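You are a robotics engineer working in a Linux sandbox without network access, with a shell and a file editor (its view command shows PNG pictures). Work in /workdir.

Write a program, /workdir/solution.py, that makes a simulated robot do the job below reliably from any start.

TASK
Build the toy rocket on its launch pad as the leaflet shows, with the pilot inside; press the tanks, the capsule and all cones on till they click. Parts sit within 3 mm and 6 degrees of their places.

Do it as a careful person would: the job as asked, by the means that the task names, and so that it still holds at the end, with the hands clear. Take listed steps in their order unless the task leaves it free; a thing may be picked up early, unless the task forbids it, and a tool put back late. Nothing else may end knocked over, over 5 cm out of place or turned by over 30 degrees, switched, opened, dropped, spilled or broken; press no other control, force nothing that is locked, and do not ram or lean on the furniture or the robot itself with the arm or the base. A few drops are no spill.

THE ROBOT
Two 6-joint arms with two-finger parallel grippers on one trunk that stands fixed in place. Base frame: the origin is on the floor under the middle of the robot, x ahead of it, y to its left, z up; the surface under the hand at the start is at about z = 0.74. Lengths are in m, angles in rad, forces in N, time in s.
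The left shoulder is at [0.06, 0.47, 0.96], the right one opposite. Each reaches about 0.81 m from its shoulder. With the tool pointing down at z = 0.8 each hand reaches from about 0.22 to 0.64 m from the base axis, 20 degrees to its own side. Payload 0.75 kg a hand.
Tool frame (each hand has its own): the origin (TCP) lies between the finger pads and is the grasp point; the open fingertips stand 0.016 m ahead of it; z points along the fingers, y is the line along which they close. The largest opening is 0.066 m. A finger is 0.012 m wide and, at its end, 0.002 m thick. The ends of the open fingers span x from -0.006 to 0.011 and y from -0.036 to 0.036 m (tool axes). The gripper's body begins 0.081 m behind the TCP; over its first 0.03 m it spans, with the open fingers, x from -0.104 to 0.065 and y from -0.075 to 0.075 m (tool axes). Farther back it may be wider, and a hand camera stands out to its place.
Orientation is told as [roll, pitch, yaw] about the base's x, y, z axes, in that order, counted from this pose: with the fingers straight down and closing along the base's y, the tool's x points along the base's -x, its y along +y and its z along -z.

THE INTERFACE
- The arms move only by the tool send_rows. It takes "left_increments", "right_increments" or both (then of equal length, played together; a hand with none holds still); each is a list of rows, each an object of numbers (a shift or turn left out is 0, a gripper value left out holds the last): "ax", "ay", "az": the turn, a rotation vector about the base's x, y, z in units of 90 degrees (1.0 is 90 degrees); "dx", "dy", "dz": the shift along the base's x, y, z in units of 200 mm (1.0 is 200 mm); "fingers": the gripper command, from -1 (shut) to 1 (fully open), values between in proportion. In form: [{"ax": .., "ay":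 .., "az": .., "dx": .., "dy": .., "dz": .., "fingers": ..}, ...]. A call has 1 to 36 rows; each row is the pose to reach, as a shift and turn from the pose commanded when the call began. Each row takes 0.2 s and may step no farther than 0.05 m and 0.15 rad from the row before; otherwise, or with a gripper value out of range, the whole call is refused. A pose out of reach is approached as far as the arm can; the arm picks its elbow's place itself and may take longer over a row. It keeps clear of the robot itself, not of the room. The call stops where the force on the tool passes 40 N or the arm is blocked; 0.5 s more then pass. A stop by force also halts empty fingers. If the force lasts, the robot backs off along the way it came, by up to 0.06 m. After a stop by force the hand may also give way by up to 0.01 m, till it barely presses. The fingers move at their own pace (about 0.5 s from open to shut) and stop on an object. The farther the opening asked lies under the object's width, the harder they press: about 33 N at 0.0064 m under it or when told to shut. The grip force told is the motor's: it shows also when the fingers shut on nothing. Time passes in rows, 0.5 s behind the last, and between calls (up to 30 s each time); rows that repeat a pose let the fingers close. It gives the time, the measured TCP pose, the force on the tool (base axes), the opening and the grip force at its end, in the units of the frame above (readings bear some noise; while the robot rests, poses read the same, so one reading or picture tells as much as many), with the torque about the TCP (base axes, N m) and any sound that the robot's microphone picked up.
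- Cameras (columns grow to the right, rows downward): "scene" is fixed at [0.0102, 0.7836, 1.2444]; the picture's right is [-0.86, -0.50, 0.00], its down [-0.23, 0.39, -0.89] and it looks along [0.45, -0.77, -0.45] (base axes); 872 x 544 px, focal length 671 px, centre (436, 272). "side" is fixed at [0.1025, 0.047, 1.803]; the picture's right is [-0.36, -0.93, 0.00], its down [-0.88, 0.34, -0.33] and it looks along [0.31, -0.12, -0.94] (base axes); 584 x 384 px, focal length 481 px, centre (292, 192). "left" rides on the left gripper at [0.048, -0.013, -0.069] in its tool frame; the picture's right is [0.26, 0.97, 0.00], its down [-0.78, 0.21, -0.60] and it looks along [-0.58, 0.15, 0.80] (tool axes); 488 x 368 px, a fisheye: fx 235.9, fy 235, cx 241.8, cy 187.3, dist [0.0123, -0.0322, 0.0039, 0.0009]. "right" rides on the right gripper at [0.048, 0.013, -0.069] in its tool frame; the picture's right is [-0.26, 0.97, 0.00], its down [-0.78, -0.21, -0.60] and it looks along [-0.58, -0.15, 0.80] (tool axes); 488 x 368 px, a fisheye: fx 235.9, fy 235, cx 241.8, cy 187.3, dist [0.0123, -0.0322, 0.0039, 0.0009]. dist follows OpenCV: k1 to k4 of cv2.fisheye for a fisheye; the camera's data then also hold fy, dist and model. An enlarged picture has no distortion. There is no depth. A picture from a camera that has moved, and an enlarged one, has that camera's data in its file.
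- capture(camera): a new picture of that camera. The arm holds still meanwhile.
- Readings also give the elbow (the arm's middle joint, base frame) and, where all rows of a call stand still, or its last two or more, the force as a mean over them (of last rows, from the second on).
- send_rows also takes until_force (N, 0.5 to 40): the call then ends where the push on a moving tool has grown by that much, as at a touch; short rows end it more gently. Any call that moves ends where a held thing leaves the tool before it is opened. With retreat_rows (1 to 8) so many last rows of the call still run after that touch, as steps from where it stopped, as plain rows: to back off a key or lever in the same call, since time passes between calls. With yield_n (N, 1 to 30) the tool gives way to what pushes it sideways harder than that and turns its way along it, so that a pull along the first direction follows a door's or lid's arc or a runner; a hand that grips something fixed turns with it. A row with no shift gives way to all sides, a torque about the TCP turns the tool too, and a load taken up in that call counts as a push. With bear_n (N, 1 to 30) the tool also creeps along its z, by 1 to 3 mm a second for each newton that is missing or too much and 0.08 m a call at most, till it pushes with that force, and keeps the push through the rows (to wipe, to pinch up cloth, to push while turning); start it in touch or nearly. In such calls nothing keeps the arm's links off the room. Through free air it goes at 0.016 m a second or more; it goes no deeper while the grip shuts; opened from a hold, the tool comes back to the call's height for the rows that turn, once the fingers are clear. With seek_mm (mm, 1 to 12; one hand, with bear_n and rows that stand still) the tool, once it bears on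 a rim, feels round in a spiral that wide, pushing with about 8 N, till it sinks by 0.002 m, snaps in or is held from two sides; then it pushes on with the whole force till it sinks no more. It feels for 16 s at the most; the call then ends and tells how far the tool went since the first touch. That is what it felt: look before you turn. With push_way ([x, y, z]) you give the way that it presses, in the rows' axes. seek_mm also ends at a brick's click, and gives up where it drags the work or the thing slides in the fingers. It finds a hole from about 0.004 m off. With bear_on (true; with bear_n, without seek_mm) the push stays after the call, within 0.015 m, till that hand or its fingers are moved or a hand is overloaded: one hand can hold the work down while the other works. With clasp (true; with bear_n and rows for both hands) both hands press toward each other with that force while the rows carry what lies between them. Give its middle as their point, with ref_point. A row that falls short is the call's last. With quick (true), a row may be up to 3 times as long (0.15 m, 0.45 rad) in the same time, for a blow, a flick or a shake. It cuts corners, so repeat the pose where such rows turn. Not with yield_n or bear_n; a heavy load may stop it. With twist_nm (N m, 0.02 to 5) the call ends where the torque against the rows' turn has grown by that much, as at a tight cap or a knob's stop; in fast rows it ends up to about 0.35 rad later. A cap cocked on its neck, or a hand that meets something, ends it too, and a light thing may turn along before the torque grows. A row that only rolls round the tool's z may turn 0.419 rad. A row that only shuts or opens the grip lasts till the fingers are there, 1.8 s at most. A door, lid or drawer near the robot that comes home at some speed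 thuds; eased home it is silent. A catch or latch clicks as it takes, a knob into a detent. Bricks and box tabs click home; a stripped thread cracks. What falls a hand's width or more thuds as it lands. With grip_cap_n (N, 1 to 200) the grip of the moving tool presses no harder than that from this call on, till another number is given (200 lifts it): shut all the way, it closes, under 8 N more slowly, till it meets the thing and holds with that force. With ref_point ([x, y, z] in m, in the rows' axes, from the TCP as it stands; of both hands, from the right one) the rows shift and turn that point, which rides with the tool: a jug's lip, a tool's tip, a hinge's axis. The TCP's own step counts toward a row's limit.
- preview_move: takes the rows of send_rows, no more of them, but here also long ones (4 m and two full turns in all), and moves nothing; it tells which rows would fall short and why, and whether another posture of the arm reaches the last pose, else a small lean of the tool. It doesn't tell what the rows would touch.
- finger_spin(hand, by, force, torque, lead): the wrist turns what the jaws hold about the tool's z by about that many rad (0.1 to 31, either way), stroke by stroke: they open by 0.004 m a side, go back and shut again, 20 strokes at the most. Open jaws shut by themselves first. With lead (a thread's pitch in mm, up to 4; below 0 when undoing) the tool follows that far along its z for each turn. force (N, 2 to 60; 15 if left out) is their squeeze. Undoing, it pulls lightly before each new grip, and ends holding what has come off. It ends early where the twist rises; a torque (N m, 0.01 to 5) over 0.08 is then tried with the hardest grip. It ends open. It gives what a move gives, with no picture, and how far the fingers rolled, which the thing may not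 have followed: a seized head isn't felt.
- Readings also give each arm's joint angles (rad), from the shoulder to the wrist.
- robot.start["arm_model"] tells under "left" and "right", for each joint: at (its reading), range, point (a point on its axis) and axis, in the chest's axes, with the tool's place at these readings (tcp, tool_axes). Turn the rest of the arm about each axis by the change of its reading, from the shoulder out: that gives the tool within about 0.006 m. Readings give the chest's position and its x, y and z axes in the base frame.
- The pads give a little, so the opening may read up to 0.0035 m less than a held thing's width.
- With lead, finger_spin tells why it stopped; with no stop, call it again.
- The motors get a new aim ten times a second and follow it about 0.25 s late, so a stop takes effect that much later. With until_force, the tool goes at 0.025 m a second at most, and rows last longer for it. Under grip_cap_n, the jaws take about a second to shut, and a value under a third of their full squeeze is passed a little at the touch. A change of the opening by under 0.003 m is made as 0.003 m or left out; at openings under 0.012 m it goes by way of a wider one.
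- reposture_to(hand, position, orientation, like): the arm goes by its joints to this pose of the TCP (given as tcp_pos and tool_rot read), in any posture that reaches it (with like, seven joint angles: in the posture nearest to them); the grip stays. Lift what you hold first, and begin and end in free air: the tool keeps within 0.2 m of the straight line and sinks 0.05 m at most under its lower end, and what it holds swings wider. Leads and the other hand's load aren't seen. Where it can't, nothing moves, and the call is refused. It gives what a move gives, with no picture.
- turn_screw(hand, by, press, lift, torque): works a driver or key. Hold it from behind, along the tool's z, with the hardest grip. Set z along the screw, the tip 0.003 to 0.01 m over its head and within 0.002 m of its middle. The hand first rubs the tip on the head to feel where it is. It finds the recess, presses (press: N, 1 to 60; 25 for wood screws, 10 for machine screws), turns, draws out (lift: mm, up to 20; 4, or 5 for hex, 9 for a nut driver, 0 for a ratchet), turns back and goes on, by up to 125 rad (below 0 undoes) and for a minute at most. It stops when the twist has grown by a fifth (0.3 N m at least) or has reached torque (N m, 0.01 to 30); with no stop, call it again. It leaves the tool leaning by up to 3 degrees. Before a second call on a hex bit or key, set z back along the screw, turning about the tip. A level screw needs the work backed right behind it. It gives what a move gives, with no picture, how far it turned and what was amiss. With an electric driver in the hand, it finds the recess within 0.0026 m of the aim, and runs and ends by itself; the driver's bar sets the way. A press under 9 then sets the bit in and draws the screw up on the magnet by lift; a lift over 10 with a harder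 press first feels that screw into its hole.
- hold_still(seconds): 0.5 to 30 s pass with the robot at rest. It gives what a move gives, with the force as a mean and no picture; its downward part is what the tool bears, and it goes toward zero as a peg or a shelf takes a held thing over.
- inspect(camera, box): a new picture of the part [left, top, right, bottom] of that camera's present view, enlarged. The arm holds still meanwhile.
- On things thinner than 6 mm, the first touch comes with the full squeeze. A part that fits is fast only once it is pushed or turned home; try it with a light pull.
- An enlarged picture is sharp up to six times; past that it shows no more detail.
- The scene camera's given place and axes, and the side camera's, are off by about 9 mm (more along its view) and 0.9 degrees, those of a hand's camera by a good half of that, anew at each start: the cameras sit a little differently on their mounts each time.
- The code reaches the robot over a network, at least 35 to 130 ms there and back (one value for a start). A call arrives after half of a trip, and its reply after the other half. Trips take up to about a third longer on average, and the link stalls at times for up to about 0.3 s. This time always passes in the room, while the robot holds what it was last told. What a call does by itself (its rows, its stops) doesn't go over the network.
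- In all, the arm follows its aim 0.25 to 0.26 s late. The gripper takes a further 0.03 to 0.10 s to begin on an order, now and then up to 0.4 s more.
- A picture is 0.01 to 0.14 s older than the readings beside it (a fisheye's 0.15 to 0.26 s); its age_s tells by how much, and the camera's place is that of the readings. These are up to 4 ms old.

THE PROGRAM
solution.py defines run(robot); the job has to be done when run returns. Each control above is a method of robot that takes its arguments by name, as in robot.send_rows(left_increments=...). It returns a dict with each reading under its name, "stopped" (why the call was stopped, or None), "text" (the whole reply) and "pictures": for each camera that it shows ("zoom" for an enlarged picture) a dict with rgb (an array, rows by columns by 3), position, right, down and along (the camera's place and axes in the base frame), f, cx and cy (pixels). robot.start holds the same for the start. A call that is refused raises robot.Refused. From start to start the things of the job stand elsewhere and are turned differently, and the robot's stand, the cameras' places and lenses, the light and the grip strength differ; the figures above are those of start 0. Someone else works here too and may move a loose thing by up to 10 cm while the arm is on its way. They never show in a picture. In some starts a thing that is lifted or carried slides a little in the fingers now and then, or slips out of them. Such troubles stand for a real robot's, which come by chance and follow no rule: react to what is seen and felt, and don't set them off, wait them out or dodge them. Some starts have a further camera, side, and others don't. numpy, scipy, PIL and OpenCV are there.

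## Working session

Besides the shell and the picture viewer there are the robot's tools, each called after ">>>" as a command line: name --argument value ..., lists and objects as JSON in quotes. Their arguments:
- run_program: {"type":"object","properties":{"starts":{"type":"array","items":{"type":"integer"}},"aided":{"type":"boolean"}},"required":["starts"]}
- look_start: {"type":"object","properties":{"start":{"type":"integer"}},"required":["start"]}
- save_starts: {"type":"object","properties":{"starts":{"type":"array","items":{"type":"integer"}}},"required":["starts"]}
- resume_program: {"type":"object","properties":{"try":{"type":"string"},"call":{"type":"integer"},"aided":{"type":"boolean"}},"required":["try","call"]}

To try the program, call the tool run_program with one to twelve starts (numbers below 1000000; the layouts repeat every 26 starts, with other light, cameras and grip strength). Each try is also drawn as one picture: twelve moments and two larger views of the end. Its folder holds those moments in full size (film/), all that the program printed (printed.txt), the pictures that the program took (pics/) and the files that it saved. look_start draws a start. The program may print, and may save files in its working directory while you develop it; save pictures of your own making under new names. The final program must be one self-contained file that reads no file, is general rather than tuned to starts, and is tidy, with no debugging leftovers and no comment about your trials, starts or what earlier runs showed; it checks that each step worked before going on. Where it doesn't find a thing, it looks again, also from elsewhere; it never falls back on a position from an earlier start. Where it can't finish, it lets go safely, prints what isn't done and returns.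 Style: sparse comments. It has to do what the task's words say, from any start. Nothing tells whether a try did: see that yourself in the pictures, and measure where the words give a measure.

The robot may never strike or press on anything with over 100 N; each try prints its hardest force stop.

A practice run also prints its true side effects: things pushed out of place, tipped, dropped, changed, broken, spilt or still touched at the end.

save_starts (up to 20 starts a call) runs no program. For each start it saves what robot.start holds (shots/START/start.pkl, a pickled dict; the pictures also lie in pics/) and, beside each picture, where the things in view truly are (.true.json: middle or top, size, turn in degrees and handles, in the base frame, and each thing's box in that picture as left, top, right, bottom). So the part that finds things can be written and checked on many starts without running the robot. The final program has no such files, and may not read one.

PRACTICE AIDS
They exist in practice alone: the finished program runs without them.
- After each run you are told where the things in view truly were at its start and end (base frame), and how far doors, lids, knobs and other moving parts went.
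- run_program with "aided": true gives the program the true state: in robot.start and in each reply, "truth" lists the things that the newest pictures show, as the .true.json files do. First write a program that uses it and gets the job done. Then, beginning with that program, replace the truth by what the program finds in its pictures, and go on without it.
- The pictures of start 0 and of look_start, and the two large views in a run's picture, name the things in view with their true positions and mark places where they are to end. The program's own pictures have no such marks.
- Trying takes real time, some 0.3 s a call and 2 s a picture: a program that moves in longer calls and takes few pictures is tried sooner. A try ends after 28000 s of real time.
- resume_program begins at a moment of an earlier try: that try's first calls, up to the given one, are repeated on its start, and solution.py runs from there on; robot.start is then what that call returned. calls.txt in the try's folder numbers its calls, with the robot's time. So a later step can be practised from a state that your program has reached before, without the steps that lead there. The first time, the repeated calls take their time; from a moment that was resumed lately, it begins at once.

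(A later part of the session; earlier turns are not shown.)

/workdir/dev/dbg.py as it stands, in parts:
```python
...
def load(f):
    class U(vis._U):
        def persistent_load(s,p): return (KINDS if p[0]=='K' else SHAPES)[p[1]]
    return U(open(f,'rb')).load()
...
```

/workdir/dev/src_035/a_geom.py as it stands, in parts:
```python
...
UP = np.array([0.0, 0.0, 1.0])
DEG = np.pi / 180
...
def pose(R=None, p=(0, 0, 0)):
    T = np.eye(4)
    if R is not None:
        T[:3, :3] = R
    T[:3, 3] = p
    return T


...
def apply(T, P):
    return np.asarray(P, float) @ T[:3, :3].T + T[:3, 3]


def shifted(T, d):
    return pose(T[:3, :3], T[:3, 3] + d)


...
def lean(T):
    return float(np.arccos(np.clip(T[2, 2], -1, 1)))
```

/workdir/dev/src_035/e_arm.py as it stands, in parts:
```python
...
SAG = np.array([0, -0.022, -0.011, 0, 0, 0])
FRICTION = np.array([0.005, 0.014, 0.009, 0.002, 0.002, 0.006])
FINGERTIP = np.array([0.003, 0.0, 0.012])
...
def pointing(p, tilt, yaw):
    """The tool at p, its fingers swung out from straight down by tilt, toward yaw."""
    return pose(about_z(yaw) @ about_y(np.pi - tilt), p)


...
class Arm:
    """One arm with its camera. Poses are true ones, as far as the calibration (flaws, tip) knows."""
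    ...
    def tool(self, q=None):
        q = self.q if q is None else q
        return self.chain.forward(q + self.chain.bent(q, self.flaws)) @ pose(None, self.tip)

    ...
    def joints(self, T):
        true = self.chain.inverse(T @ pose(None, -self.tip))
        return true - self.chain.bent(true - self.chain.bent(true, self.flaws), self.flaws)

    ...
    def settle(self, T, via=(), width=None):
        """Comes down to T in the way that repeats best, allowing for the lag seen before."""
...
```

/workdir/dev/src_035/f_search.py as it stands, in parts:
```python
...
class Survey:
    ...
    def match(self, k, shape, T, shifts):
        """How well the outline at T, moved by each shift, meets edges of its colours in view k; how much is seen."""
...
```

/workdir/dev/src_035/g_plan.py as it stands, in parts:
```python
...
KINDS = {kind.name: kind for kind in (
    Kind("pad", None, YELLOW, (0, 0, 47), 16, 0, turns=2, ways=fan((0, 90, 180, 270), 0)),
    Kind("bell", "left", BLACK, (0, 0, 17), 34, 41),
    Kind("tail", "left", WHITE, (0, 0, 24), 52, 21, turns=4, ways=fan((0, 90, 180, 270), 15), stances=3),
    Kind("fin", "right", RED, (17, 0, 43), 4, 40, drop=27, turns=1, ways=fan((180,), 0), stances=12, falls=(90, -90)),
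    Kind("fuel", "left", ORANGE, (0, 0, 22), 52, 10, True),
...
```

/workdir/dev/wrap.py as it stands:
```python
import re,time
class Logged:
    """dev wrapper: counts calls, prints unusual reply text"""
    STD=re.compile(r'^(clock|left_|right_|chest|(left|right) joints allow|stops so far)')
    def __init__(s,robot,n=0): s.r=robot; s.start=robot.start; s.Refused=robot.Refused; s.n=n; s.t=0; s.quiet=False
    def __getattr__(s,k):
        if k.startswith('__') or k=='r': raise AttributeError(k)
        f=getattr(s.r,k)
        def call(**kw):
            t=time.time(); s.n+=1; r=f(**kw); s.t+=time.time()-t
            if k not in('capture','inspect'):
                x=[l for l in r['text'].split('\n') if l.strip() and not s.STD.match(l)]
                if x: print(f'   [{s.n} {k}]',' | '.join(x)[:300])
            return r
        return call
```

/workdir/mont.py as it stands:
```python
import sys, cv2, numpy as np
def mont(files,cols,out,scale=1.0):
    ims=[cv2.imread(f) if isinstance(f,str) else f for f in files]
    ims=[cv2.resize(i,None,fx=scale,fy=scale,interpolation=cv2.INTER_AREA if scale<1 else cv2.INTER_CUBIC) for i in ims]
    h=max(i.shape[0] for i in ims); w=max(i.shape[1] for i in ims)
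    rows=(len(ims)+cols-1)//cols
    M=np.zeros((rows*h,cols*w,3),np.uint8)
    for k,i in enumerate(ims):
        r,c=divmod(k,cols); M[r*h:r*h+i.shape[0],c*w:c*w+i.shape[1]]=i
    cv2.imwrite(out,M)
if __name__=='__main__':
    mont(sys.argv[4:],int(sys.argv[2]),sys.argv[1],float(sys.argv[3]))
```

```bash
cd /workdir; sed -n 1603,1961p solution.py
```

```text
    # ---- the pad

    def station(self):
        """The bare spot where both arms can work best, with the pegs across the right arm's way."""
        room = self.free & (self.terrain(self.pad).height <= TABLE + 0.001)
        room = cv2.erode(room.astype(np.uint8), disc(0.084)) > 0
        room[Survey.index(self.pad.T[:3, 3])] = True
        spots = Survey.grid(TABLE)[room]
        spot = spots[np.linalg.norm(spots[:, :2] - STATION, axis=1).argmin()]
        return upright(spot, heading(self.arms["right"].chain.shoulder - spot) + np.pi / 2)

    def plan_move(self, way, turn):
        """The arm, hold, grasp and path that take the pad easiest and farthest by this way and turn."""
        pad, whole, terrain, options = self.pad, self.terrain(), self.terrain(self.pad), []
        kinds = [TAIL_ON_PAD] if self.built else [KINDS["pad"], ROUND_POST]
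        for arm, kind in itertools.product(self.arms.values(), kinds):
            points = hand_points(kind.opening)
            grasps = [kind.grasp(tilt * DEG, w) for tilt in range(10, 55, 8) for w in kind.ways]
            firsts = [effort(arm, pad.T @ grasp, 0.04, whole, points) + 6 * (kind is ROUND_POST) for grasp in grasps]
            for k in np.argsort(firsts)[:24]:
                for s, t in itertools.product((1, 0.5) if norm(way) > 0.04 else (1,), (1, 0.5, 0.25, 0)):
                    if t == 0 and norm(way) < 0.04:
                        continue
                    path = [shifted(pad.T, f * s * way) @ spun(f * t * turn) for f in np.arange(1, 7) / 6]
                    cost = max(effort(arm, T @ grasps[k], 0.04, terrain, points) for T in path[1::2])
                    left = 60 * (1 - s) * norm(way) + 3 * (1 - t) * abs(turn) + 3 * (s * t < 1)
                    options.append((firsts[k] + cost + left, arm, kind, grasps[k], path))
        return min(options, key=lambda o: o[0])[1:]

    def move_pad(self, goal, period):
        """Brings the pad to a pose, by as many grips of its post or of the tail as that takes."""
        pad = self.pad
        for _ in range(8):
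            way = (goal[:3, 3] - pad.T[:3, 3]) * [1, 1, 0]
            turn = wrap(heading(goal[:3, 0]) - heading(pad.T[:3, 0]), period)
            if norm(way) < (0.03 if self.built else 0.02) and abs(turn) < 9 * DEG:
                return
            arm, by, grasp, path = self.plan_move(way, turn)
            self.take(self.use(arm), pad, by, lambda: grasp)
            lift = self.terrain(pad).highest(pad.T[:3, 3], path[-1][:3, 3], 0.075) - TABLE + 0.035
            lift = 0.006 if self.built else min(lift, 0.07)
            carried = [shifted(T, lift * UP) @ inv(pad.hold) for T in (pad.T, *path)]
            if not self.built:
                arm.rise(lift - 0.01)
            arm.move(*carried, shifted(carried[-1], -(lift + 0.004) * UP))
            pad.T = arm.tool() @ pad.hold
            pad.T = upright([*pad.T[:2, 3], path[-1][2, 3]], heading(pad.T[:3, 0]))
            self.let_go(arm, pad)
            self.sight(arm, pad, 0.02)
        raise Trouble("the launch pad does not get to its place")

    # ---- putting on

    def around(self, part, place):
        """Points that span a part on its seat and what lies under it."""
        return apply(self.pad.T @ place, np.vstack([part.shape.corners, np.array(square(35, -25)) * MM]))

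    def slide(self, view, part, held, behind, unsure):
        """The fit of a held part that allows for its having slid in the fingers, if that is clearly better."""
        loose, tool = part.doubt(0.006, 0.15), part.arm.tool()
        across = unit(np.cross(tool[:3, 1], UP))
        shifts = [(x * across - z * UP) * MM for x in (-5, 0, 5) for z in range(0, 17, 4)]
        slid = bettered(view, part.shape, part.T, held, shifts, loose, behind) if unsure else held
        slid = max(slid, locate(view, part.shape, slid.T, 0.008, loose, behind), key=lambda f: f.score)
        if slid.score < held.score + 0.03:
            return held
        part.gripped = inv(tool) @ slid.T
        return slid

    def compare(self, arm, part, place, unsure=False):
        """Fits the held part and the rocket in one picture; gives the part's pose in the frame of its seat."""
        rocket, pad = self.rocket(), self.pad
        part.T = arm.tool() @ part.hold
        view = arm.look(np.vstack([corners(part.shape, part.T), self.around(part, place)]), 15)
        for first in (True, False):
            behind = [(rocket, pad.T)]
            held = fit(view, part.shape, arm.tool() @ part.gripped, part.doubt(0.002, 0.02), behind, (6, 3), part.T)
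            if first:
                held = self.slide(view, part, held, behind, unsure)
            part.T = held.T
            before = [(part.shape, part.T)]
            base = fit(view, rocket, pad.T, pad.doubt(0.003, 0.015), before, (24, 12, 6, 3) if first else (6, 3))
            hidden = base.count < 25 and (inv(pad.T @ place) @ part.T)[2, 3] > part.kind.entry + 0.025
            if first and not hidden and (unsure or base.score < 0.5):
                moved = locate(view, rocket, pad.T, 0.018, pad.doubt(0.012, 0.02), before)
                base = moved if moved.score > base.score - 0.02 * unsure else base
            pad.T = pad.T if hidden else base.T
        pad.lost = base.score < 0.35 and not hidden
        part.lost = (part.lost + 1) * (held.score < 0.35)
        if part.lost or pad.lost:
            raise Trouble(f"the {part.kind.name} and the rocket do not show as they should")
        part.hold = inv(arm.tool()) @ part.T
        return inv(pad.T @ place) @ part.T

    def line_up(self, arm, part, place, first):
        """Brings the held part just over its seat; after repeated misses it aims a little to one side or another."""
        kind = part.kind
        aside = 0.008 * unit(place[:3, 3] * [1, 1, 0]) * (kind.name == "booster")
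        stages = [raised(shifted(place, aside), kind.entry + 0.016)]
        over_top = self.rocket().corners[:, 2].max() - stages[0][2, 3]
        if first and over_top > 0:
            stages.insert(0, raised(stages[0], over_top + 0.02))
        for k, stage in enumerate(stages):
            goal = self.pad.T @ stage @ inv(part.hold)
            arm.settle(goal, self.over(arm, goal, part) if first and not k else ())
            self.compare(arm, part, place, True)
        place = place @ pose(None, 0.0009 * level(2.4 * part.misses) * (part.misses > 1))
        for attempt in range(8):
            arm.settle(self.pad.T @ raised(place, kind.entry + 0.005) @ inv(part.hold))
            miss = self.compare(arm, part, place)
            if norm(miss[:2, 3]) < 0.0006 + 0.00015 * attempt and norm(rvec(miss[:3, :3])) < (1 + 0.3 * attempt) * DEG:
                break
        return miss[2, 3]

    def lower(self, arm, part, place, height, goal):
        """Lowers the held part to under the goal height, working it past whatever it catches on."""
        down = -self.pad.T[:3, 2]
        for attempt in range(3):
            if attempt:
                arm.wiggle(apply(part.T, part.kind.grip), down)
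            else:
                arm.sink((height - max(goal - 0.004, -0.001)) * down)
            height = self.compare(arm, part, place, attempt > 0)[2, 3]
            if height < goal or part.clicked():
                break
        return height

    def press(self, arm, part):
        """Pushes the held part down ever harder till it clicks."""
        touch, point, down = arm.q + arm.lag, part.T[:3, 3], -self.pad.T[:3, 2]
        for force in (10, 16, 22, 27, 31):
            if part.clicked():
                break
            arm.push(touch, point, force * down)
        arm.play([(arm.aim + arm.q) / 2, arm.q, arm.q])

    def put_on(self, arm, part, place):
        kind = part.kind
        part.bound = place = place @ spun(best_seat(arm, kind, self.pad.T @ place, part.hold, self.terrain())[1])
        for attempt in range(3):
            height = self.line_up(arm, part, place, not attempt)
            height = self.lower(arm, part, place, height, kind.entry - 0.003)
            if height < kind.entry - 0.003:
                height = self.lower(arm, part, place, height, kind.drop)
            if height < max(kind.drop + 0.002, kind.entry - (0.006 if attempt else 0.02)):
                break
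            arm.rise(max(kind.entry + 0.012 - height, 0.01))
            part.misses += 1
        else:
            raise Trouble(f"the {kind.name} does not go in")
        part.seat = place
        if kind.click:
            self.press(arm, part)
        if kind.click and not part.clicked():
            arm.wiggle(part.T[:3, 3], -self.pad.T[:3, 2])
            self.press(arm, part)
        self.let_go(arm, part)

    def check(self, arm, part):
        """Looks, if need be from several sides, how far above its seat a part that was let go has come to rest."""
        rocket, pad, place = self.rocket(), self.pad, part.seat
        for side in (0, 0.6, -0.6):
            way = heading(pad.T[:3, 3] - arm.chain.shoulder) + side
            top = apply(pad.T @ place, part.kind.top * UP)
            spot = pointing(top - 0.045 * level(way), 30 * DEG, way)
            spot[2, 3] = z = max(top[2], self.terrain().highest(top, spot[:3, 3] - 0.05 * level(way), 0.06)) + 0.04
            arm.move(shifted(arm.tool(), max(z + 0.02 - arm.tool()[2, 3], 0) * UP), spot)
            view = arm.look(self.around(part, place), 15)
            base = locate(view, rocket, pad.T, 0.008, pad.doubt(0.008, 0.02), [(part.shape, pad.T @ place)])
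            if base.score < 0.35:
                continue
            pad.T, T = base.T, base.T @ place
            sliding = spread(T, 0.0003, 0.012, 0.008 if part.kind.round else 0.05)
            sliding[:3, :3] -= 0.999 * np.outer(T[:3, 2], T[:3, 2]) * sliding[0, 0]
            found = max((fit(view, part.shape, raised(T, z), sliding, [(rocket, base.T)], (10, 5, 3))
                         for z in np.arange(0, part.kind.entry + 0.001, 0.004)), key=lambda f: f.score)
            if found.score > 0.35:
                part.T = found.T
                return (inv(T) @ found.T)[2, 3]
        if base.score < 0.35:
            pad.lost = True
            raise Trouble("the rocket is not where it was")
        part.seat, part.lost = None, True
        raise Trouble(f"the {part.kind.name} is not on the rocket")

    def facing(self, arm, T):
        """The angle by which the x axis of a pose on the pad points past this arm's shoulder."""
        return abs(wrap(heading(arm.chain.shoulder - self.pad.T[:3, 3]) - heading(T[:3, 0])))

    def handiest(self, arm, seats):
        return min(seats, key=lambda seat: self.facing(arm, self.pad.T @ seat))

    def present(self, arm, kind, seats, best, leeway):
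        """Turns the pad, if need be, till one of these seats, or better two, face the arm within its reach."""
        grasps = [kind.grasp(30 * DEG, way) for way in kind.ways]
        poses = [p.T for p in self.loose if p.kind is kind]
        firsts = [min((strain(arm, T @ G, self.wall) for T in poses), default=0) for G in grasps]

        def putting(place):
            costs = [strain(arm, raised(place @ spun(yaw), kind.entry) @ G, self.wall) + first - min(firsts)
                     for G, first in zip(grasps, firsts) for yaw in kind.yaws]
            askew = abs(self.facing(arm, place) - best) / leeway
            return min(costs) + 2 * askew ** 2 + 100 * (askew > 1)

        def cost(turn):
            first, *rest = sorted(putting(self.pad.T @ spun(turn) @ seat) for seat in seats)
            return first + sum(min(second, 6) for second in rest[:1]) + 6 * (turn != 0) + 0.05 * abs(turn)

        turns = [0.0] + [sign * a * DEG for a in range(12, 181, 6) for sign in (-1, 1)]
        self.move_pad(self.pad.T @ spun(min(turns, key=cost)), 2 * np.pi)

    def spare_hold(self, part):
        """The hold for a fallen part that is better taken for the other hand than in the usual way, else None."""
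        if lean(part.T) < 25 * DEG:
            return None
        arm, kind, terrain = self.arms[part.side], part.kind, self.terrain(part)
        usual = min(taking(arm, kind, part.T, G, terrain, part.grasps) for _, row in kind.grasps() for G in row)
        cost, by, _ = best_spare(arm, kind, SPARE_HOLDS.get(kind.name, [kind]), part.T, terrain, part.grasps)
        return by if cost + 5 < usual else None

    def pick(self, kind, seats):
        """Takes up the handiest part of this kind, with the pad turned to suit the arm that is to put it on."""
        def plan(part):
            arm = self.arms[part.side]
            place = self.pad.T @ self.handiest(arm, seats)
            return best_grasp(arm, kind, part.T, place, self.terrain(part), part.grasps)

        def spare_plan():
            return best_spare(arm, kind, [spare], part.T, self.terrain(part), part.grasps)[2]

        def bother(part):
            on_pad = norm(gap(part.T, self.pad.T)[:2]) < 0.06
            return 0 if on_pad else plan(part)[0] + 30 * lean(part.T)

        part = min(self.known(kind), key=bother)
        arm, spare = self.arms[part.side], self.spare_hold(part)
        if kind.name == "fin":
            self.present(self.other(arm) if spare else arm, kind, seats, 0.0, 60 * DEG)
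        if kind.name == "fuel":
            self.present(self.arms["right"], KINDS["yoke"], dict(STEPS)["yoke"], 90 * DEG, 40 * DEG)
        self.take(self.use(arm), part, spare or kind, spare_plan if spare else lambda: plan(part)[1])
        part.awkward = spare is not None
        arm.rise(0.035)
        return part

    def fetch(self, kind, seats):
        """Takes a part of this kind, unless one is in the hand, and puts it on the handiest free seat."""
        seats = [T for T in seats if not any(k is kind and norm((T - S)[:3, 3]) < MM for k, S in self.built)]
        part = self.held() or self.pick(kind, seats)
        if part.awkward:
            self.hand_over(part, self.handiest(self.other(part.arm), seats))
        self.put_on(self.use(part.arm), part, self.handiest(part.arm, seats))
        return part

    def add(self, kind, seats):
        part = next((p for p in self.loose if p.seat is not None), None) or self.fetch(kind, seats)
        height, place = self.check(part.arm, part), part.seat
        part.seat = None
        if not (part.clicked() if kind.click else height < 0.004):
            raise Trouble(f"the {kind.name} is not home")
        self.loose.remove(part)
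        self.built.append((kind, place))

    # ---- trouble

    def held(self):
        return next((p for p in self.loose if p.hold is not None), None)

    def find_pad(self, arm):
        """Looks for the pad from above, wherever it has got to."""
        rocket, pad = self.rocket(), self.pad
        for x, y in ((-0.12, 0.06), (-0.06, 0.14), (-0.14, -0.02)):
            spot = pointing([pad.T[0, 3] + x, pad.T[1, 3] + y * arm.sign, 1.0], 15 * DEG, -35 * DEG * arm.sign)
            arm.move(*self.over(arm, spot, self.held()))
            guess = spot_pad(arm.look())
            if guess is None:
                continue
            guess = upright(guess[:3, 3], heading(pad.T[:3, 0]))
            view = arm.look(corners(rocket, guess), 25)
            guesses = [guess @ spun(a * DEG) for a in range(-90, 90, 15)]
            found = max((locate(view, rocket, T, 0.02, spread(T, 0.02, 0.03, 0.15), (), 1) for T in guesses),
                        key=lambda f: f.score)
            if found.score > 0.45:
                pad.T, pad.lost = found.T, False
                return
        raise Trouble("the launch pad is not in sight")

    def recover(self):
        """Gets the hands clear and finds out what they still hold."""
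        part = self.held()
        if self.pad is not None and self.pad.hold is not None:
            self.pad.T, self.pad.lost = self.pad.arm.tool() @ self.pad.hold, True
            self.pad.arm.grip(min(OPEN, self.pad.by.width + 0.014))
            self.pad.hold = None
        if part is not None and (part.seat is not None or part.kind.click and part.clicked()):
            part.seat = part.bound
            self.let_go(part.arm, part)
        elif part is not None:
            part.arm.grip(0.0)
            if part.arm.width < 0.001:
                part.hold, part.lost = None, True
                part.arm.grip(part.by.opening)
        for arm in self.arms.values():
            if arm.tool()[2, 3] < 1.0:
                arm.move(self.over(arm, arm.tool(), self.held())[0])
            if arm.adrift:
                arm.reset(arm.aim)
        if self.pad is not None and self.pad.lost:
            self.find_pad(min(self.arms.values(), key=lambda a: norm(gap(a.tool(), self.pad.T)[:2])))
        if self.held() is not None and part.lost > 1:
            self.set_down(part)

    def persist(self, step, *arguments):
        """Does a step, and does it again after trouble or after a fit or plan that has no solution."""
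        for attempt in range(6):
            try:
                if attempt:
                    self.recover()
                return step(*arguments)
            except (Trouble, ValueError, IndexError) as trouble:
                print(f"Trouble: {trouble}.")
                last = trouble
        raise Trouble(last)

    def set_down(self, part):
        """Puts a held part on a bare spot of the table, the way it was taken."""
        arm = self.use(part.arm)
        room = cv2.erode((self.free & (self.terrain().height <= TABLE + 0.001)).astype(np.uint8), disc(0.045)) > 0
        spots = Survey.grid(TABLE)[room]
        spot = spots[np.linalg.norm(spots[:, :2] - [0.38, 0.2 * arm.sign], axis=1).argmin()]
        part.T = shifted(resting(part.shape, (part.taken @ part.hold)[:3, :3]), spot + 0.002 * UP)
        goal = part.T @ inv(part.hold)
        arm.settle(goal, self.over(arm, goal, part))
        self.let_go(arm, part)

    def leave(self):
        """Lets go of what is still held and takes both hands away."""
        if self.held() is not None:
            self.set_down(self.held())
        for arm in self.arms.values():
            self.park(arm)


def run(robot):
    job, undone = Job(robot), []
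    try:
        job.persist(job.explore)
        job.persist(job.move_pad, job.station(), np.pi)
        for name, seats in STEPS:
            for _ in seats:
                job.persist(job.add, KINDS[name], seats)
    except Trouble as trouble:
        missing = [name for name, _ in STEPS if job.wanted(KINDS[name])]
        undone.append(f"{trouble}; still to go on: {', '.join(missing)}")
    try:
        job.persist(job.leave)
    except Trouble as trouble:
        undone.append(f"the hands may not be clear, as {trouble}")
    print("Not done: " + "; ".join(undone) + "." if undone else "The rocket is built.")
```

```bash
cd /workdir/dev; cat t_runup.py; cat vis.py | head -40; ls ../runs | tail -24
```

```text
from dbg import *
job=load('/workdir/runs/034_start9/ck_531.pkl'); arm=job.arms['left']; kind=KINDS['oxygen']
def show(q,name):
    T=arm.tool(q); up=arm.run_up(q)-q; tip=apply(T,FINGERTIP)
    out=[]
    for s in (1,.65,.35,.12):
        d=apply(arm.tool(q+s*up),FINGERTIP)-tip; out.append((round(d[2]*1e3),round(d@T[:3,1]*1e3,1)))
    d=apply(arm.tool(q+up),FINGERTIP)-tip
    print(name,(q/DEG).round(),'(height, along closing axis)',out,'xy',(d[:2]*1e3).round(1))
show(np.radians([-22,22,123,-22,36,133]),'start 9')
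for way in (90,-90,0):
    for p in ((.462,.413),(.363,.301),(.6,.4),(.468,.177)):
        show(arm.joints(pointing([*p,.762],15*DEG,way*DEG)@pose(None,-FINGERTIP)),f'{p} {way}')
import os,pickle,sys,time,glob,json
for _p in sorted(glob.glob(os.environ.get('SRC','/workdir/src')+'/*.py')): exec(compile(open(_p).read(),_p,'exec'))
np.set_printoptions(precision=4,suppress=True,linewidth=200,legacy='1.25')
def draw(view,bodies,k=2,others=(),gamma=0.7):
    im=cv2.resize(np.clip(255*(view.rgb/255)**gamma,0,255).astype('u1')[...,::-1],None,fx=k,fy=k,interpolation=cv2.INTER_CUBIC).copy()
    for i,(s,T) in enumerate(bodies):
        l=Outline(view,s,T,[b for j,b in enumerate(bodies) if j!=i]+list(others),pixels=5)
        for p,st in zip(l.uv,l.strong):
            cv2.circle(im,tuple(np.round(((p+0.5)*k-0.5)*16).astype(int)),12,(0,255,0) if st else (255,0,255),-1,cv2.LINE_AA,4)
    return im
sys.path.insert(0,'/workdir')
from mont import mont
U6=np.array([1e3]*3+[1/DEG]*3)
class _U(pickle.Unpickler):
    def find_class(s,m,n): return globals()[n] if n in globals() and m in('vis','solution','__main__','program') else super().find_class(m,n)
def unpickle(f): return _U(open(f,'rb')).load()
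def review(picture,arm,q,width):
    v=View(picture,arm.gain); v.arm,v.q,v.width=arm,q,width; return arm.placed(v)
033_start4
033_start6
033_start8
033_start9
034_start1
034_start13
034_start15
034_start19
034_start2
034_start21
034_start4
034_start6
034_start8
034_start9
035_start107
035_start108
035_start109
035_start110
035_start111
035_start112
035_start113
035_start114
035_start115
035_start116
```

```bash
cd /workdir; cat build.py; cat dev/main.py | head -150
```

```text
import glob
head='''"""Builds the toy rocket on its launch pad.

The hand cameras find the parts by fitting their outlines, the pad serves to calibrate the arms, and each
part is lined up with its seat in pictures that show both before it is lowered and pressed home.
"""
'''
s=head+''.join(open(f).read() for f in sorted(glob.glob('/workdir/src/*.py')))
s=''.join(l for l in s.splitlines(True) if not l.rstrip().endswith('# dbg'))
open('/workdir/solution.py','w').write(s); compile(s,'solution.py','exec'); print(len(s.splitlines()),'lines')
import sys; sys.path.insert(0,'/workdir/dev')
from dbg import *
def run(robot):
    out=sys.stdout; sys.stdout=open('log.txt','w',buffering=1)
    job,fresh=begin(robot); end='ALL DONE'
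    try:
        if fresh:
            job.persist(job.explore)
            print(job.pad.T[:3,3],heading(job.pad.T[:3,0])/DEG)
            print([(p.kind.name,(p.T[:2,3]*1e3).round().astype(int).tolist()) for p in job.loose])
            save(job,'explored')
        if not job.built:
            job.persist(job.move_pad,job.station(),np.pi); print(job.pad.T[:3,3],heading(job.pad.T[:3,0])/DEG); save(job,'pad')
        todo=[(KINDS[n],ss) for n,ss in STEPS for s in ss][len(job.built):]
        for kind,s in todo:
            job.persist(job.add,kind,s); save(job,kind.name)
        job.persist(job.leave)
    except Exception: end=traceback.format_exc(); print(end); end=end[-120:]
    flush(); sys.stdout=out
    print(len(job.built),'built;',sum(l.startswith('Trouble') for l in open('log.txt')),'troubles;',end)
_bg=vis.best_grasp
def bg(arm,kind,T,place,terrain,failed=()):
    c,G=_bg(arm,kind,T,place,terrain,failed)
    if c>12 or G[2,0]>0: print(f'     plan {kind.name} {c:.1f} tilt {-np.arcsin(G[2,0])/DEG:.0f} q {(arm.joints(T@G)/DEG).round()}')
    return c,G
vis.best_grasp=bg
```

```bash
cd /workdir/dev; echo "class Landmark: pass" >> vis.py; python t_runup.py; cat dbg.py | head -120; ls ../runs/035_start110; cat ../runs/035_start110/printed.txt
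```

```text
start 9 [-22.  22. 123. -22.  36. 133.] (height, along closing axis) [(20, 6.0), (13, 4.1), (7, 2.3), (2, 0.8)] xy [7.7 2.2]
(0.462, 0.413) 90 [ -16.   32.  104.   19.   49. -119.] (height, along closing axis) [(24, -6.8), (15, -4.6), (8, -2.6), (3, -0.9)] xy [6.8 4. ]
(0.363, 0.301) 90 [ -37.   27.  115.   16.   49. -139.] (height, along closing axis) [(21, -7.5), (14, -5.0), (7, -2.8), (3, -1.0)] xy [7.5 0.1]
(0.6, 0.4) 90 [ -14.   54.   59.   16.   70. -109.] (height, along closing axis) [(31, -3.2), (20, -2.3), (11, -1.3), (4, -0.5)] xy [3.2 4.6]
(0.468, 0.177) 90 [ -41.   50.   68.   12.   72. -136.] (height, along closing axis) [(30, -4.8), (19, -3.3), (10, -1.9), (4, -0.7)] xy [4.8 1.4]
(0.462, 0.413) -90 [ -2.  30. 108. -22.  44. 105.] (height, along closing axis) [(23, 5.8), (15, 4.0), (8, 2.2), (3, 0.8)] xy [5.8 5.6]
(0.363, 0.301) -90 [-22.  21. 126. -28.  30.  92.] (height, along closing axis) [(19, 8.0), (12, 5.3), (6, 2.9), (2, 1.0)] xy [8.  1.8]
(0.6, 0.4) -90 [ -3.  51.  65. -16.  64.  95.] (height, along closing axis) [(30, 2.8), (20, 2.1), (11, 1.2), (4, 0.4)] xy [2.8 9.1]
(0.468, 0.177) -90 [-31.  40.  88. -18.  45.  71.] (height, along closing axis) [(27, 7.2), (18, 4.8), (9, 2.7), (3, 0.9)] xy [7.2 3.5]
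(0.462, 0.413) 0 [-10.  24. 120.   7.  21. -16.] (height, along closing axis) [(20, 3.9), (13, 2.6), (7, 1.4), (2, 0.5)] xy [7.2 3.9]
(0.363, 0.301) 0 [-35.  19. 131.  26.  19. -58.] (height, along closing axis) [(17, -0.4), (11, -0.2), (6, -0.1), (2, -0.0)] xy [ 8.2 -0.4]
(0.6, 0.4) 0 [ -9.  43.  82.   4.  40. -11.] (height, along closing axis) [(28, 5.1), (18, 3.3), (10, 1.8), (3, 0.6)] xy [4.8 5.1]
(0.468, 0.177) 0 [-40.  38.  92.  15.  39. -51.] (height, along closing axis) [(26, 2.0), (17, 1.2), (9, 0.6), (3, 0.2)] xy [7.7 2. ]
"""dev only: logging hooks and checkpoints"""
import vis
from vis import *
from wrap import Logged
import traceback,resource
ST={'robot':None,'k':0,'ov':True,'last':{}}
_fit=vis.fit
def fit_(view,shape,T,stiffness,others=(),reaches=(16,8,4,3),start=None):
    f=_fit(view,shape,T,stiffness,others,reaches,start); f.shape=shape; f.others=others
    L=view.__dict__.setdefault('fits',{}); key=id(shape)
    if key not in L or f.score>L[key].score-0.03 or len(reaches)==2: L[key]=f
    return f
vis.fit=fit_
_look=Arm.look
def flush():
    v=ST.pop('view',None)
    if v is None or not getattr(v,'fits',None) or not ST['ov']: return
    fs=list(v.fits.values()); v.fits={}
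    im=draw(v,[(f.shape,v.C@f.T) for f in fs],k=1.5,others=[(v.hand[0],v.C@v.hand[1])])
    cv2.putText(im,f"{v.n} "+' '.join(f'{f.score:.2f}' for f in fs),(5,20),0,0.7,(0,255,255),2)
    os.makedirs('ov',exist_ok=True); cv2.imwrite(f'ov/{v.n:04d}.jpg',im)
    pickle.dump((v.picture|{'rgb':None},v.pose,v.hand[1],v.width,v.arm.gain,[(next((k for k,s in SHAPES.items() if s is f.shape),'rocket'),f.T) for f in fs],[(k.name,T) for k,T in ST['job'].built]),open(f'ov/{v.n:04d}.pkl','wb'))
def look(self,*a,**k):
    flush(); v=_look(self,*a,**k); v.n=self.robot.n; ST['view']=v; return v
Arm.look=look
def save(job,tag):
    robot=ST['robot']; flush()
    keep=[(a.robot,a.lens.colours,a.lens.rgb) for a in job.arms.values()]
    for a in job.arms.values(): a.robot=a.lens.colours=a.lens.rgb=None
    class P(pickle.Pickler):
        def persistent_id(s,o):
            if isinstance(o,Kind): return ('K',o.name)
            if isinstance(o,Shape):
                for k,v in SHAPES.items():
                    if v is o: return ('S',k)
    P(open(f'ck_{robot.n}.pkl','wb')).dump(job)
    for a,k in zip(job.arms.values(),keep): a.robot,a.lens.colours,a.lens.rgb=k
    print(f'== {tag} call {robot.n} cpu {time.process_time():.0f} wall {time.time()-ST["t0"]:.0f} mem {resource.getrusage(0).ru_maxrss>>10}',flush=True)
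def load(f):
    class U(vis._U):
        def persistent_load(s,p): return (KINDS if p[0]=='K' else SHAPES)[p[1]]
    return U(open(f,'rb')).load()
def begin(robot):
    ST['t0']=time.time()
    if 'arm_model' in robot.start and robot.start['clock']==0:
        robot=Logged(robot); job=Job(robot); fresh=True
    else:
        fs=[f for f in glob.glob('/workdir/runs/*/ck_*.pkl') if os.path.getmtime(f)>time.time()-12*3600]
        want=open('/workdir/dev/resume.txt').read().split()
        f=f'/workdir/runs/{want[0]}/ck_{want[1]}.pkl'
        robot=Logged(robot,int(want[1])); job=load(f); fresh=False
        for a in job.arms.values(): a.robot=robot
    ST['robot']=robot; ST['job']=job
    return job,fresh
def reload_view(run,n):
    pic,P,tool,w,gain,fits,built=unpickle(f'/workdir/runs/{run}/ov/{n:04d}.pkl')
    if True:
        fs=sorted(glob.glob(f'/workdir/runs/{run}/pics/*.json'),key=lambda f:norm(np.array(json.load(open(f))['position'])-pic['position'])+abs(json.load(open(f))['f']-pic['f'])); f=[fs[0][:-4]+'png']
    pic['rgb']=cv2.imread(f[0])[...,::-1].copy(); v=View(pic,gain); v.pose=P; v.C=inv(P); v.hand=(fingers(w),tool); v.width=w
    rocket=Shape(Placed(SHAPES['pad'],np.eye(4)),*(Placed(SHAPES[k],T) for k,T in built))
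    return v,dict(fits),rocket

def pack(v): return (v.picture,v.arm.gain,v.pose,v.hand[1],v.width,v.arm.side)
def unpack(p):
    pic,g,P,tool,w,side=p; v=View(pic,g); v.pose=P; v.C=inv(P); v.hand=(fingers(w),tool); v.width=w; v.side=side; return v
_play=Arm.play
def play(self,qs,*a,**k):
    q0=self.q; a0=self.aim
    try: _play(self,qs,*a,**k)
    finally:
        with open('lag.txt','a') as f: print(self.robot.n,self.sign,*np.r_[q0,(qs[-3] if len(qs)>2 else a0),self.aim,self.q,self.force,self.width].round(5),file=f)
Arm.play=play
calls.txt
film
film.png
pics
printed.txt
solution.py
Trouble: the oxygen is not where it was.
The rocket is built.
```

```bash
cd /workdir/dev; cat > t_runup2.py <<'E'
from dbg import *
job=load('/workdir/runs/034_start9/ck_531.pkl'); arm=job.arms['left']; kind=KINDS['oxygen']
print('lag',arm.lag)
trace=[]
def play(self,qs,width=None):
    for q in qs:
        for s in np.linspace(0,1,11)[1:]:
            c=self.aim+(q-self.aim)*s
            self.q=np.clip(self.q,c-SAG-FRICTION,c-SAG+FRICTION); trace.append(self.q)
        self.aim=q
Arm.play=play
def show(T,name):
    above=shifted(T,(kind.over+0.025)*UP)
    arm.lag=SAG+FRICTION*[-1,1,1,-1,-1,-1]; arm.settled=np.zeros(6)
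    arm.aim=arm.q=arm.joints(shifted(above,0.05*UP))
    arm.settle(above); tip=apply(T,FINGERTIP); out=[]
    for k in range(2):
        trace.clear(); arm.settle(T)
        d=np.array([apply(arm.tool(q),FINGERTIP)-tip for q in trace])*1e3
        y=d@T[:3,1]; m=d[:,2]<24
        out.append((round(y[m].min(),1),round(y[m].max(),1),'top',round(d[:,2].max())))
    print(name,(arm.joints(T)/DEG).round(),out)
show(arm.tool(np.radians([-22,22,123,-22,36,133])),'start 9')
for way in (90,-90,45,0,-45):
    for p in ((.462,.413),(.363,.301),(.6,.4),(.468,.177)):
        show(pointing([*p,.762],15*DEG,way*DEG)@pose(None,-FINGERTIP),f'{p} {way}')
E
python t_runup2.py; grep -n "" ../runs/035_start110/calls.txt | sed -n 1,3p; wc -l ../runs/035_start110/calls.txt; ls ../runs/035_start110/pics | wc -l
```

```text
lag [-0.0067 -0.0078 -0.0013 -0.0068 -0.0045 -0.0087]
start 9 [-22.  22. 123. -22.  36. 133.] [(-0.0, 4.6, 'top', 47), (-7.4, 2.2, 'top', 7)]
(0.462, 0.413) 90 [ -16.   32.  104.   19.   49. -119.] [(-3.6, 0.0, 'top', 47), (-2.4, 7.1, 'top', 9)]
(0.363, 0.301) 90 [ -37.   27.  115.   16.   49. -139.] [(-3.6, 0.0, 'top', 47), (-2.5, 6.0, 'top', 9)]
(0.6, 0.4) 90 [ -14.   54.   59.   16.   70. -109.] [(-2.2, 0.0, 'top', 48), (-1.2, 7.8, 'top', 11)]
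(0.468, 0.177) 90 [ -41.   50.   68.   12.   72. -136.] [(-1.8, 0.0, 'top', 48), (-1.6, 6.8, 'top', 12)]
(0.462, 0.413) -90 [ -2.  30. 108. -22.  44. 105.] [(-0.4, 3.1, 'top', 47), (-8.4, 2.0, 'top', 8)]
(0.363, 0.301) -90 [-22.  21. 126. -28.  30.  92.] [(-0.0, 4.0, 'top', 47), (-8.0, 2.6, 'top', 6)]
(0.6, 0.4) -90 [ -3.  51.  65. -16.  64.  95.] [(0.0, 1.8, 'top', 48), (-8.8, 1.1, 'top', 11)]
(0.468, 0.177) -90 [-31.  40.  88. -18.  45.  71.] [(0.0, 3.1, 'top', 47), (-7.7, 2.3, 'top', 9)]
(0.462, 0.413) 45 [-15.  27. 114.  24.  33. -79.] [(-2.4, 0.0, 'top', 47), (-1.1, 6.6, 'top', 7)]
(0.363, 0.301) 45 [ -38.   22.  124.   27.   35. -105.] [(-3.9, 0.0, 'top', 47), (-2.2, 7.5, 'top', 7)]
(0.6, 0.4) 45 [-13.  46.  75.  16.  51. -67.] [(-1.2, 0.1, 'top', 48), (-0.1, 6.5, 'top', 10)]
(0.468, 0.177) 45 [-42.  43.  81.  18.  56. -98.] [(-2.6, 0.0, 'top', 48), (-1.4, 7.6, 'top', 10)]
(0.462, 0.413) 0 [-10.  24. 120.   7.  21. -16.] [(-0.3, 1.1, 'top', 47), (0.0, 2.0, 'top', 7)]
(0.363, 0.301) 0 [-35.  19. 131.  26.  19. -58.] [(-1.5, 0.0, 'top', 48), (-0.3, 4.2, 'top', 6)]
(0.6, 0.4) 0 [ -9.  43.  82.   4.  40. -11.] [(0.0, 1.4, 'top', 47), (0.0, 1.6, 'top', 10)]
(0.468, 0.177) 0 [-40.  38.  92.  15.  39. -51.] [(-0.6, 1.0, 'top', 47), (0.0, 5.2, 'top', 9)]
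(0.462, 0.413) -45 [ -4.  26. 117. -21.  28.  59.] [(-0.0, 3.2, 'top', 47), (-6.0, 2.4, 'top', 7)]
(0.363, 0.301) -45 [-27.  18. 132. -17.  16.  34.] [(-0.0, 2.1, 'top', 48), (-3.2, 1.7, 'top', 6)]
(0.6, 0.4) -45 [ -5.  45.  79. -13.  46.  49.] [(-0.0, 3.3, 'top', 48), (-5.8, 2.6, 'top', 10)]
(0.468, 0.177) -45 [-35.  37.  95.  -4.  34.  13.] [(-0.0, 3.2, 'top', 47), (-1.2, 2.7, 'top', 9)]
1:1 2.3 s reposture_to
2:2 3.7 s reposture_to
3:3 5.9 s send_rows
586 ../runs/035_start110/calls.txt
436
```

```bash
cd /workdir/dev; ls ../runs/*/lag.txt | sed 's#.*/runs/##; s#_start.*##' | uniq -c; sed -n 120,200p dbg.py; cat wrap.py; grep -n -i -A8 "oxygen" ../runs/034_start9/log.txt | head -80
```

```text
     10 025
     10 026
     10 027
     10 028
     10 029
     10 030
      6 032
     10 033
     10 034
import re,time
class Logged:
    """dev wrapper: counts calls, prints unusual reply text"""
    STD=re.compile(r'^(clock|left_|right_|chest|(left|right) joints allow|stops so far)')
    def __init__(s,robot,n=0): s.r=robot; s.start=robot.start; s.Refused=robot.Refused; s.n=n; s.t=0; s.quiet=False
    def __getattr__(s,k):
        if k.startswith('__') or k=='r': raise AttributeError(k)
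        f=getattr(s.r,k)
        def call(**kw):
            t=time.time(); s.n+=1; r=f(**kw); s.t+=time.time()-t
            if k not in('capture','inspect'):
                x=[l for l in r['text'].split('\n') if l.strip() and not s.STD.match(l)]
                if x: print(f'   [{s.n} {k}]',' | '.join(x)[:300])
            return r
        return call
3:[('bell', [611, 415]), ('tail', [437, 239]), ('fuel', [456, 153]), ('oxygen', [369, 307]), ('adapter', [519, 257]), ('capsule', [543, 199]), ('pilot', [618, 311]), ('nose', [608, 231]), ('fin', [502, -346]), ('fin', [490, -226]), ('fin', [450, -351]), ('fin', [439, -230]), ('booster', [634, -397]), ('booster', [616, -198]), ('yoke', [583, -302]), ('cone', [551, -204]), ('cone', [557, -389])]
4-== explored call 37 cpu 27 wall 139 mem 256
5-     move 12.9 [-0.16  0.01  0.  ] 67 0.022
6-     sight pad 0.69 [-0.2  1.1 -0.3 -0.3  0.   0. ]
7-     sight pad 0.60 [0.4 0.2 0.3 0.  0.2 0.2]
8-     width 23.5 of 22
9-     sight pad 0.70 [ 0.9 -0.8  1.2 -0.2 -0.3 -9. ]
10-[ 0.3851 -0.0289  0.7411] 135.07705308185373
11-== pad call 48 cpu 29 wall 173 mem 256
--
244:     sight oxygen 0.75 [ 0.6 -2.4  0.9 -1.5 -1.9 -0.4]
245-   [534 send_rows] stopped in row 7 (left hand): the force on the tool passed its limit at 54 N (the readings are from after the stop); the commanded pose is now the measured one
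246-Trouble: the left arm stopped in row 7 (left hand): the force on the tool passed its limit at 54 N (the readings are from after the stop); the commanded pose is now the measured one.
247:     sight oxygen 0.76 [-1.8 -6.  -0.4 -0.3  0.8 -0. ]
248:     sight oxygen 0.76 [ 0.2  0.1  0.2 -0.   0.  -0. ]
249:     sight oxygen 0.79 [-0.3  0.   0.2  0.  -0.   0. ]
250:     sight oxygen 0.79 [-0.1 -0.   0.  -0.  -0.  -0. ]
251-     width 50.6 of 52
252-       0.75 0.55 [ 0.2  0.1 47.2  0.1 -0.3  0.2] [-0.2  0.5  2.4]
253-       0.76 0.54 [ 0.   0.3 26.3 -0.  -0.1  0. ] [ 1.1 -1.1  3.1]
254-       0.75 0.54 [-0.5  0.9 15.9  0.1  0.1 -0.5] [ 0.6 -1.7  2.1]
255-       0.75 0.53 [ 0.6 -0.9 14.1 -0.   0.   0. ] [ 0.9 -0.9  2.8]
256-       0.74 0.53 [ 0.4  0.3 14.4  0.1 -0.2  0.1] [1.1 0.2 1.6]
257-     enter
258-       0.73 0.55 [-0.1  0.5  3.9  0.1 -0.1  0.1] [ 0.2 -1.3  3.1]
--
265:== oxygen call 570 cpu 251 wall 1612 mem 277
266-     sight adapter 0.72 [-0.4 -0.3 -0.4  0.4 -1.2  0. ]
267-     sight adapter 0.69 [ 0.2  0.1  0.4  0.  -0.2  0. ]
268-     width 50.4 of 52
269-       0.82 0.57 [ 0.4  0.8 27.6  0.2 -0.  -0.3] [ 2.3 -0.7  3.1]
270-       0.80 0.56 [ 1.4  1.4 14.   0.1 -0.2  0.5] [ 0.6 -0.2  2.5]
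271-       0.79 0.56 [ 0.8  0.4 12.5  0.4 -0.1 -0.1] [0.6 2.2 1.3]
272-       0.80 0.57 [-0.1 -1.4 14.7  0.1  0.  -0.1] [1.  0.8 2.2]
273-       0.82 0.57 [-1.3 -0.7 18.3 -0.3  0.2  0. ] [ 1.9 -2.2  2.2]
```

```bash
cd /workdir/dev; cat > t_touch.py <<'E'
import re,glob,numpy as np,collections
rows=collections.defaultdict(list)
for f in sorted(glob.glob('/workdir/runs/0[23][0-9]_start*/log.txt')):
    run=f.split('/')[-2]
    if int(run[:3])<25: continue
    seq=[]
    for l in open(f):
        m=re.match(r'\s+sight (\w+) ([\d.]+) \[(.*)\]',l)
        if m: seq.append((m[1],np.array(m[3].split(),float)))
        elif l.strip().startswith('width'):
            if seq: rows[seq[-1][0]].append((run,[s for n,s in seq if n==seq[-1][0]]))
            seq=[]
        elif l.startswith('==') or l.startswith('Trouble'): seq=[]
for k,v in rows.items():
    n=np.array([len(s) for _,s in v])
    later=np.array([max([np.hypot(*x[:2]) for x in s[1:]] or [0]) for _,s in v])
    last=np.array([np.hypot(*s[-1][:2]) for _,s in v])
    print(f'{k:8s} n={len(v):3d} sights',np.bincount(n,minlength=8)[2:9],'later shift pct50/90/max',np.percentile(later,[50,90,100]).round(1),'last',np.percentile(last,[50,90,100]).round(1))
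for k in ('tail','fuel','oxygen','adapter','yoke'):
    for run,s in rows[k]:
        if max([np.hypot(*x[:2]) for x in s[1:]] or [0])>2.5 or max([np.hypot(*x[3:5]) for x in s[1:]] or [0])>2: print(k,run,[x.round(1).tolist() for x in s])
E
python t_touch.py
```

```text
pad      n=112 sights [45 53  9  1  3  1] later shift pct50/90/max [0.4 2.1 3.8] last [0.3 0.5 0.8]
bell     n= 36 sights [11 18  7  0  0  0] later shift pct50/90/max [0.4 0.6 0.9] last [0.2 0.4 0.6]
tail     n= 33 sights [17 14  2  0  0  0] later shift pct50/90/max [0.4 0.6 1.2] last [0.3 0.6 1.2]
fin      n=139 sights [65 51 12  4  6  1] later shift pct50/90/max [0.5 1.7 8.3] last [0.3 0.6 4.5]
fuel     n= 22 sights [16  5  1  0  0  0] later shift pct50/90/max [0.4 1.  1.6] last [0.3 0.6 0.8]
booster  n= 37 sights [19 16  2  0  0  0] later shift pct50/90/max [0.3 0.8 5.1] last [0.3 0.7 1. ]
yoke     n= 14 sights [12  2  0  0  0  0] later shift pct50/90/max [0.2 0.4 0.5] last [0.2 0.4 0.5]
cone     n= 43 sights [ 8 18 17  0  0  0] later shift pct50/90/max [0.6 4.6 5.8] last [0.2 0.5 0.6]
oxygen   n= 11 sights [4 5 2 0 0 0] later shift pct50/90/max [0.4 1.6 2.2] last [0.2 0.4 0.5]
adapter  n=  9 sights [7 0 2 0 0 0] later shift pct50/90/max [0.4 0.8 1. ] last [0.2 0.8 1. ]
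capsule  n=  9 sights [7 2 0 0 0 0] later shift pct50/90/max [0.3 0.5 1.1] last [0.3 0.4 0.6]
pilot    n= 13 sights [5 2 5 1 0 0] later shift pct50/90/max [0.5 5.1 6.8] last [0.3 0.5 0.5]
nose     n=  8 sights [3 3 2 0 0 0] later shift pct50/90/max [0.5 5.2 6.3] last [0.2 0.7 0.9]
```

```bash
cd /workdir; ls shots | tr '\n' ' '; ls shots/6 shots/6/pics; python - <<'E'
import json,glob
f=sorted(glob.glob('/workdir/shots/6/pics/*true.json'))[0]
d=json.load(open(f)); print(str(d)[:1500])
E
cd dev; python - <<'E'
from dbg import *
for f in sorted(glob.glob('/workdir/runs/0[23][0-9]_start*/')):
    cks=sorted(glob.glob(f+'ck_*.pkl'),key=lambda s:int(s.split('_')[-1][:-4]))
    if not cks: continue
    try: job=load(cks[0])
    except Exception as e: continue
    if job.built: continue
    l=[(p.kind.name,round(lean(p.T)/DEG)) for p in job.loose if lean(p.T)>3*DEG]
    print(f.split('/')[-2],l)
E
```

```text
0 1 10 11 12 13 14 15 16 17 18 19 2 20 21 22 23 24 25 26 27 28 29 3 30 31 32 33 34 35 36 37 38 39 4 5 6 7 8 9 shots/6:
pics
start.pkl

shots/6/pics:
000_left.json
000_left.png
000_left.true.json
000_right.json
000_right.png
000_right.true.json
000_scene.json
000_scene.png
000_scene.true.json
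000_side.json
000_side.png
000_side.true.json
{'time_s': 0.0, 'things': [{'name': 'launch pad', 'centre': [0.556, 0.002, 0.768], 'size': [0.139, 0.16, 0.057], 'yaw': -111.0, 'tilt': 0, 'foot_top_z': [0.74, 0.797], 'box': [156, 154, 240, 223]}, {'name': 'engine bell', 'centre': [0.6, 0.367, 0.756], 'size': [0.044, 0.044, 0.02], 'yaw': 103.0, 'tilt': 0, 'foot_top_z': [0.746, 0.766]}, {'name': 'tail section', 'centre': [0.399, 0.321, 0.773], 'size': [0.051, 0.051, 0.054], 'yaw': 170.0, 'tilt': 0, 'foot_top_z': [0.746, 0.8], 'box': [368, 139, 403, 177]}, {'name': 'rocket fin', 'centre': [0.406, -0.25, 0.777], 'size': [0.043, 0.009, 0.062], 'yaw': -88.0, 'tilt': 0, 'foot_top_z': [0.746, 0.807], 'box': [58, 93, 79, 111]}, {'name': 'rocket fin', 'centre': [0.411, -0.37, 0.777], 'size': [0.043, 0.009, 0.062], 'yaw': -88.0, 'tilt': 0, 'foot_top_z': [0.746, 0.807], 'box': [18, 95, 36, 111]}, {'name': 'rocket fin', 'centre': [0.458, -0.248, 0.777], 'size': [0.043, 0.009, 0.062], 'yaw': -88.0, 'tilt': 0, 'foot_top_z': [0.746, 0.807], 'box': [61, 121, 80, 140]}, {'name': 'rocket fin', 'centre': [0.463, -0.368, 0.777], 'size': [0.043, 0.009, 0.062], 'yaw': -88.0, 'tilt': 0, 'foot_top_z': [0.746, 0.807], 'box': [22, 119, 38, 136]}, {'name': 'side booster', 'centre': [0.584, -0.204, 0.805], 'size': [0.026, 0.026, 0.119], 'yaw': -88.0, 'tilt': 0, 'foot_top_z': [0.746, 0.865]}, {'name': 'side booster', 'centre': [0.593, -0.404, 0.805], 'size': [0.026, 0.026, 0.119], 'yaw': -88.0, 'tilt': 0, 'foot_top_z': [0.746, 0.865], 'box': [31, 166, 4
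024_start0 [('bell', 13), ('tail', 4), ('pilot', 5), ('cone', 16)]
024_start11 [('bell', 5), ('oxygen', 9)]
024_start24 [('bell', 6), ('cone', 9)]
024_start3 [('bell', 14), ('cone', 4)]
024_start5 [('bell', 15), ('nose', 5), ('capsule', 5), ('oxygen', 10), ('cone', 5), ('cone', 13)]
024_start9 [('bell', 11), ('nose', 3), ('oxygen', 10), ('cone', 5)]
026_start0 [('bell', 13), ('yoke', 7)]
026_start1 []
026_start11 []
026_start2 [('bell', 11), ('cone', 17), ('cone', 13)]
026_start24 [('cone', 9)]
026_start4 [('cone', 15)]
026_start5 [('bell', 16), ('oxygen', 10), ('cone', 6)]
026_start6 []
026_start7 [('bell', 11)]
026_start8 []
027_start0 [('bell', 13), ('fin', 3), ('fin', 5), ('yoke', 6)]
027_start10 [('cone', 15)]
027_start12 [('fin', 4), ('cone', 11)]
027_start2 [('bell', 11), ('cone', 17)]
027_start24 [('cone', 12)]
027_start3 [('bell', 11)]
027_start4 [('cone', 16)]
027_start5 [('bell', 15), ('oxygen', 10)]
027_start7 [('bell', 11)]
027_start9 [('bell', 11), ('oxygen', 10)]
028_start13 [('bell', 11), ('cone', 12)]
028_start14 [('bell', 12), ('nose', 5), ('cone', 14)]
028_start15 [('bell', 6)]
028_start16 [('bell', 14), ('cone', 14)]
028_start17 [('bell', 11), ('cone', 15)]
028_start18 []
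028_start19 [('oxygen', 12), ('cone', 14)]
028_start20 []
028_start21 [('bell', 15)]
028_start22 [('bell', 14), ('pilot', 11)]
029_start0 [('bell', 12), ('fin', 3), ('cone', 13)]
029_start13 [('bell', 11)]
029_start17 [('bell', 10), ('cone', 17)]
029_start23 [('bell', 10)]
029_start25 [('cone', 12)]
029_start27 []
029_start32 []
029_start34 []
029_start37 []
029_start9 [('bell', 11), ('oxygen', 11)]
030_start23 []
030_start25 [('cone', 14)]
030_start27 []
030_start40 [('bell', 14), ('cone', 14)]
030_start41 [('bell', 6)]
030_start42 [('bell', 14), ('cone', 13)]
030_start44 [('fin', 3)]
030_start49 []
030_start51 [('cone', 15)]
030_start53 []
032_start0 [('bell', 13)]
032_start11 []
032_start17 [('bell', 10), ('cone', 17)]
032_start2 [('bell', 11), ('pilot', 6), ('cone', 19)]
032_start44 [('fin', 3)]
032_start7 [('bell', 12)]
033_start1 []
033_start13 [('bell', 10), ('cone', 12)]
033_start15 [('bell', 7)]
033_start19 [('oxygen', 13), ('cone', 15)]
033_start2 [('bell', 11), ('pilot', 8), ('cone', 14)]
033_start21 [('bell', 14)]
033_start4 [('cone', 16)]
033_start6 []
033_start8 [('cone', 14)]
033_start9 [('bell', 11), ('oxygen', 11)]
034_start1 []
034_start13 [('bell', 10)]
034_start15 []
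034_start19 [('oxygen', 11), ('cone', 15)]
034_start2 [('bell', 12), ('cone', 13)]
034_start21 [('bell', 14)]
034_start4 [('cone', 17)]
034_start6 []
034_start8 [('cone', 13)]
034_start9 [('bell', 11), ('oxygen', 10)]
```

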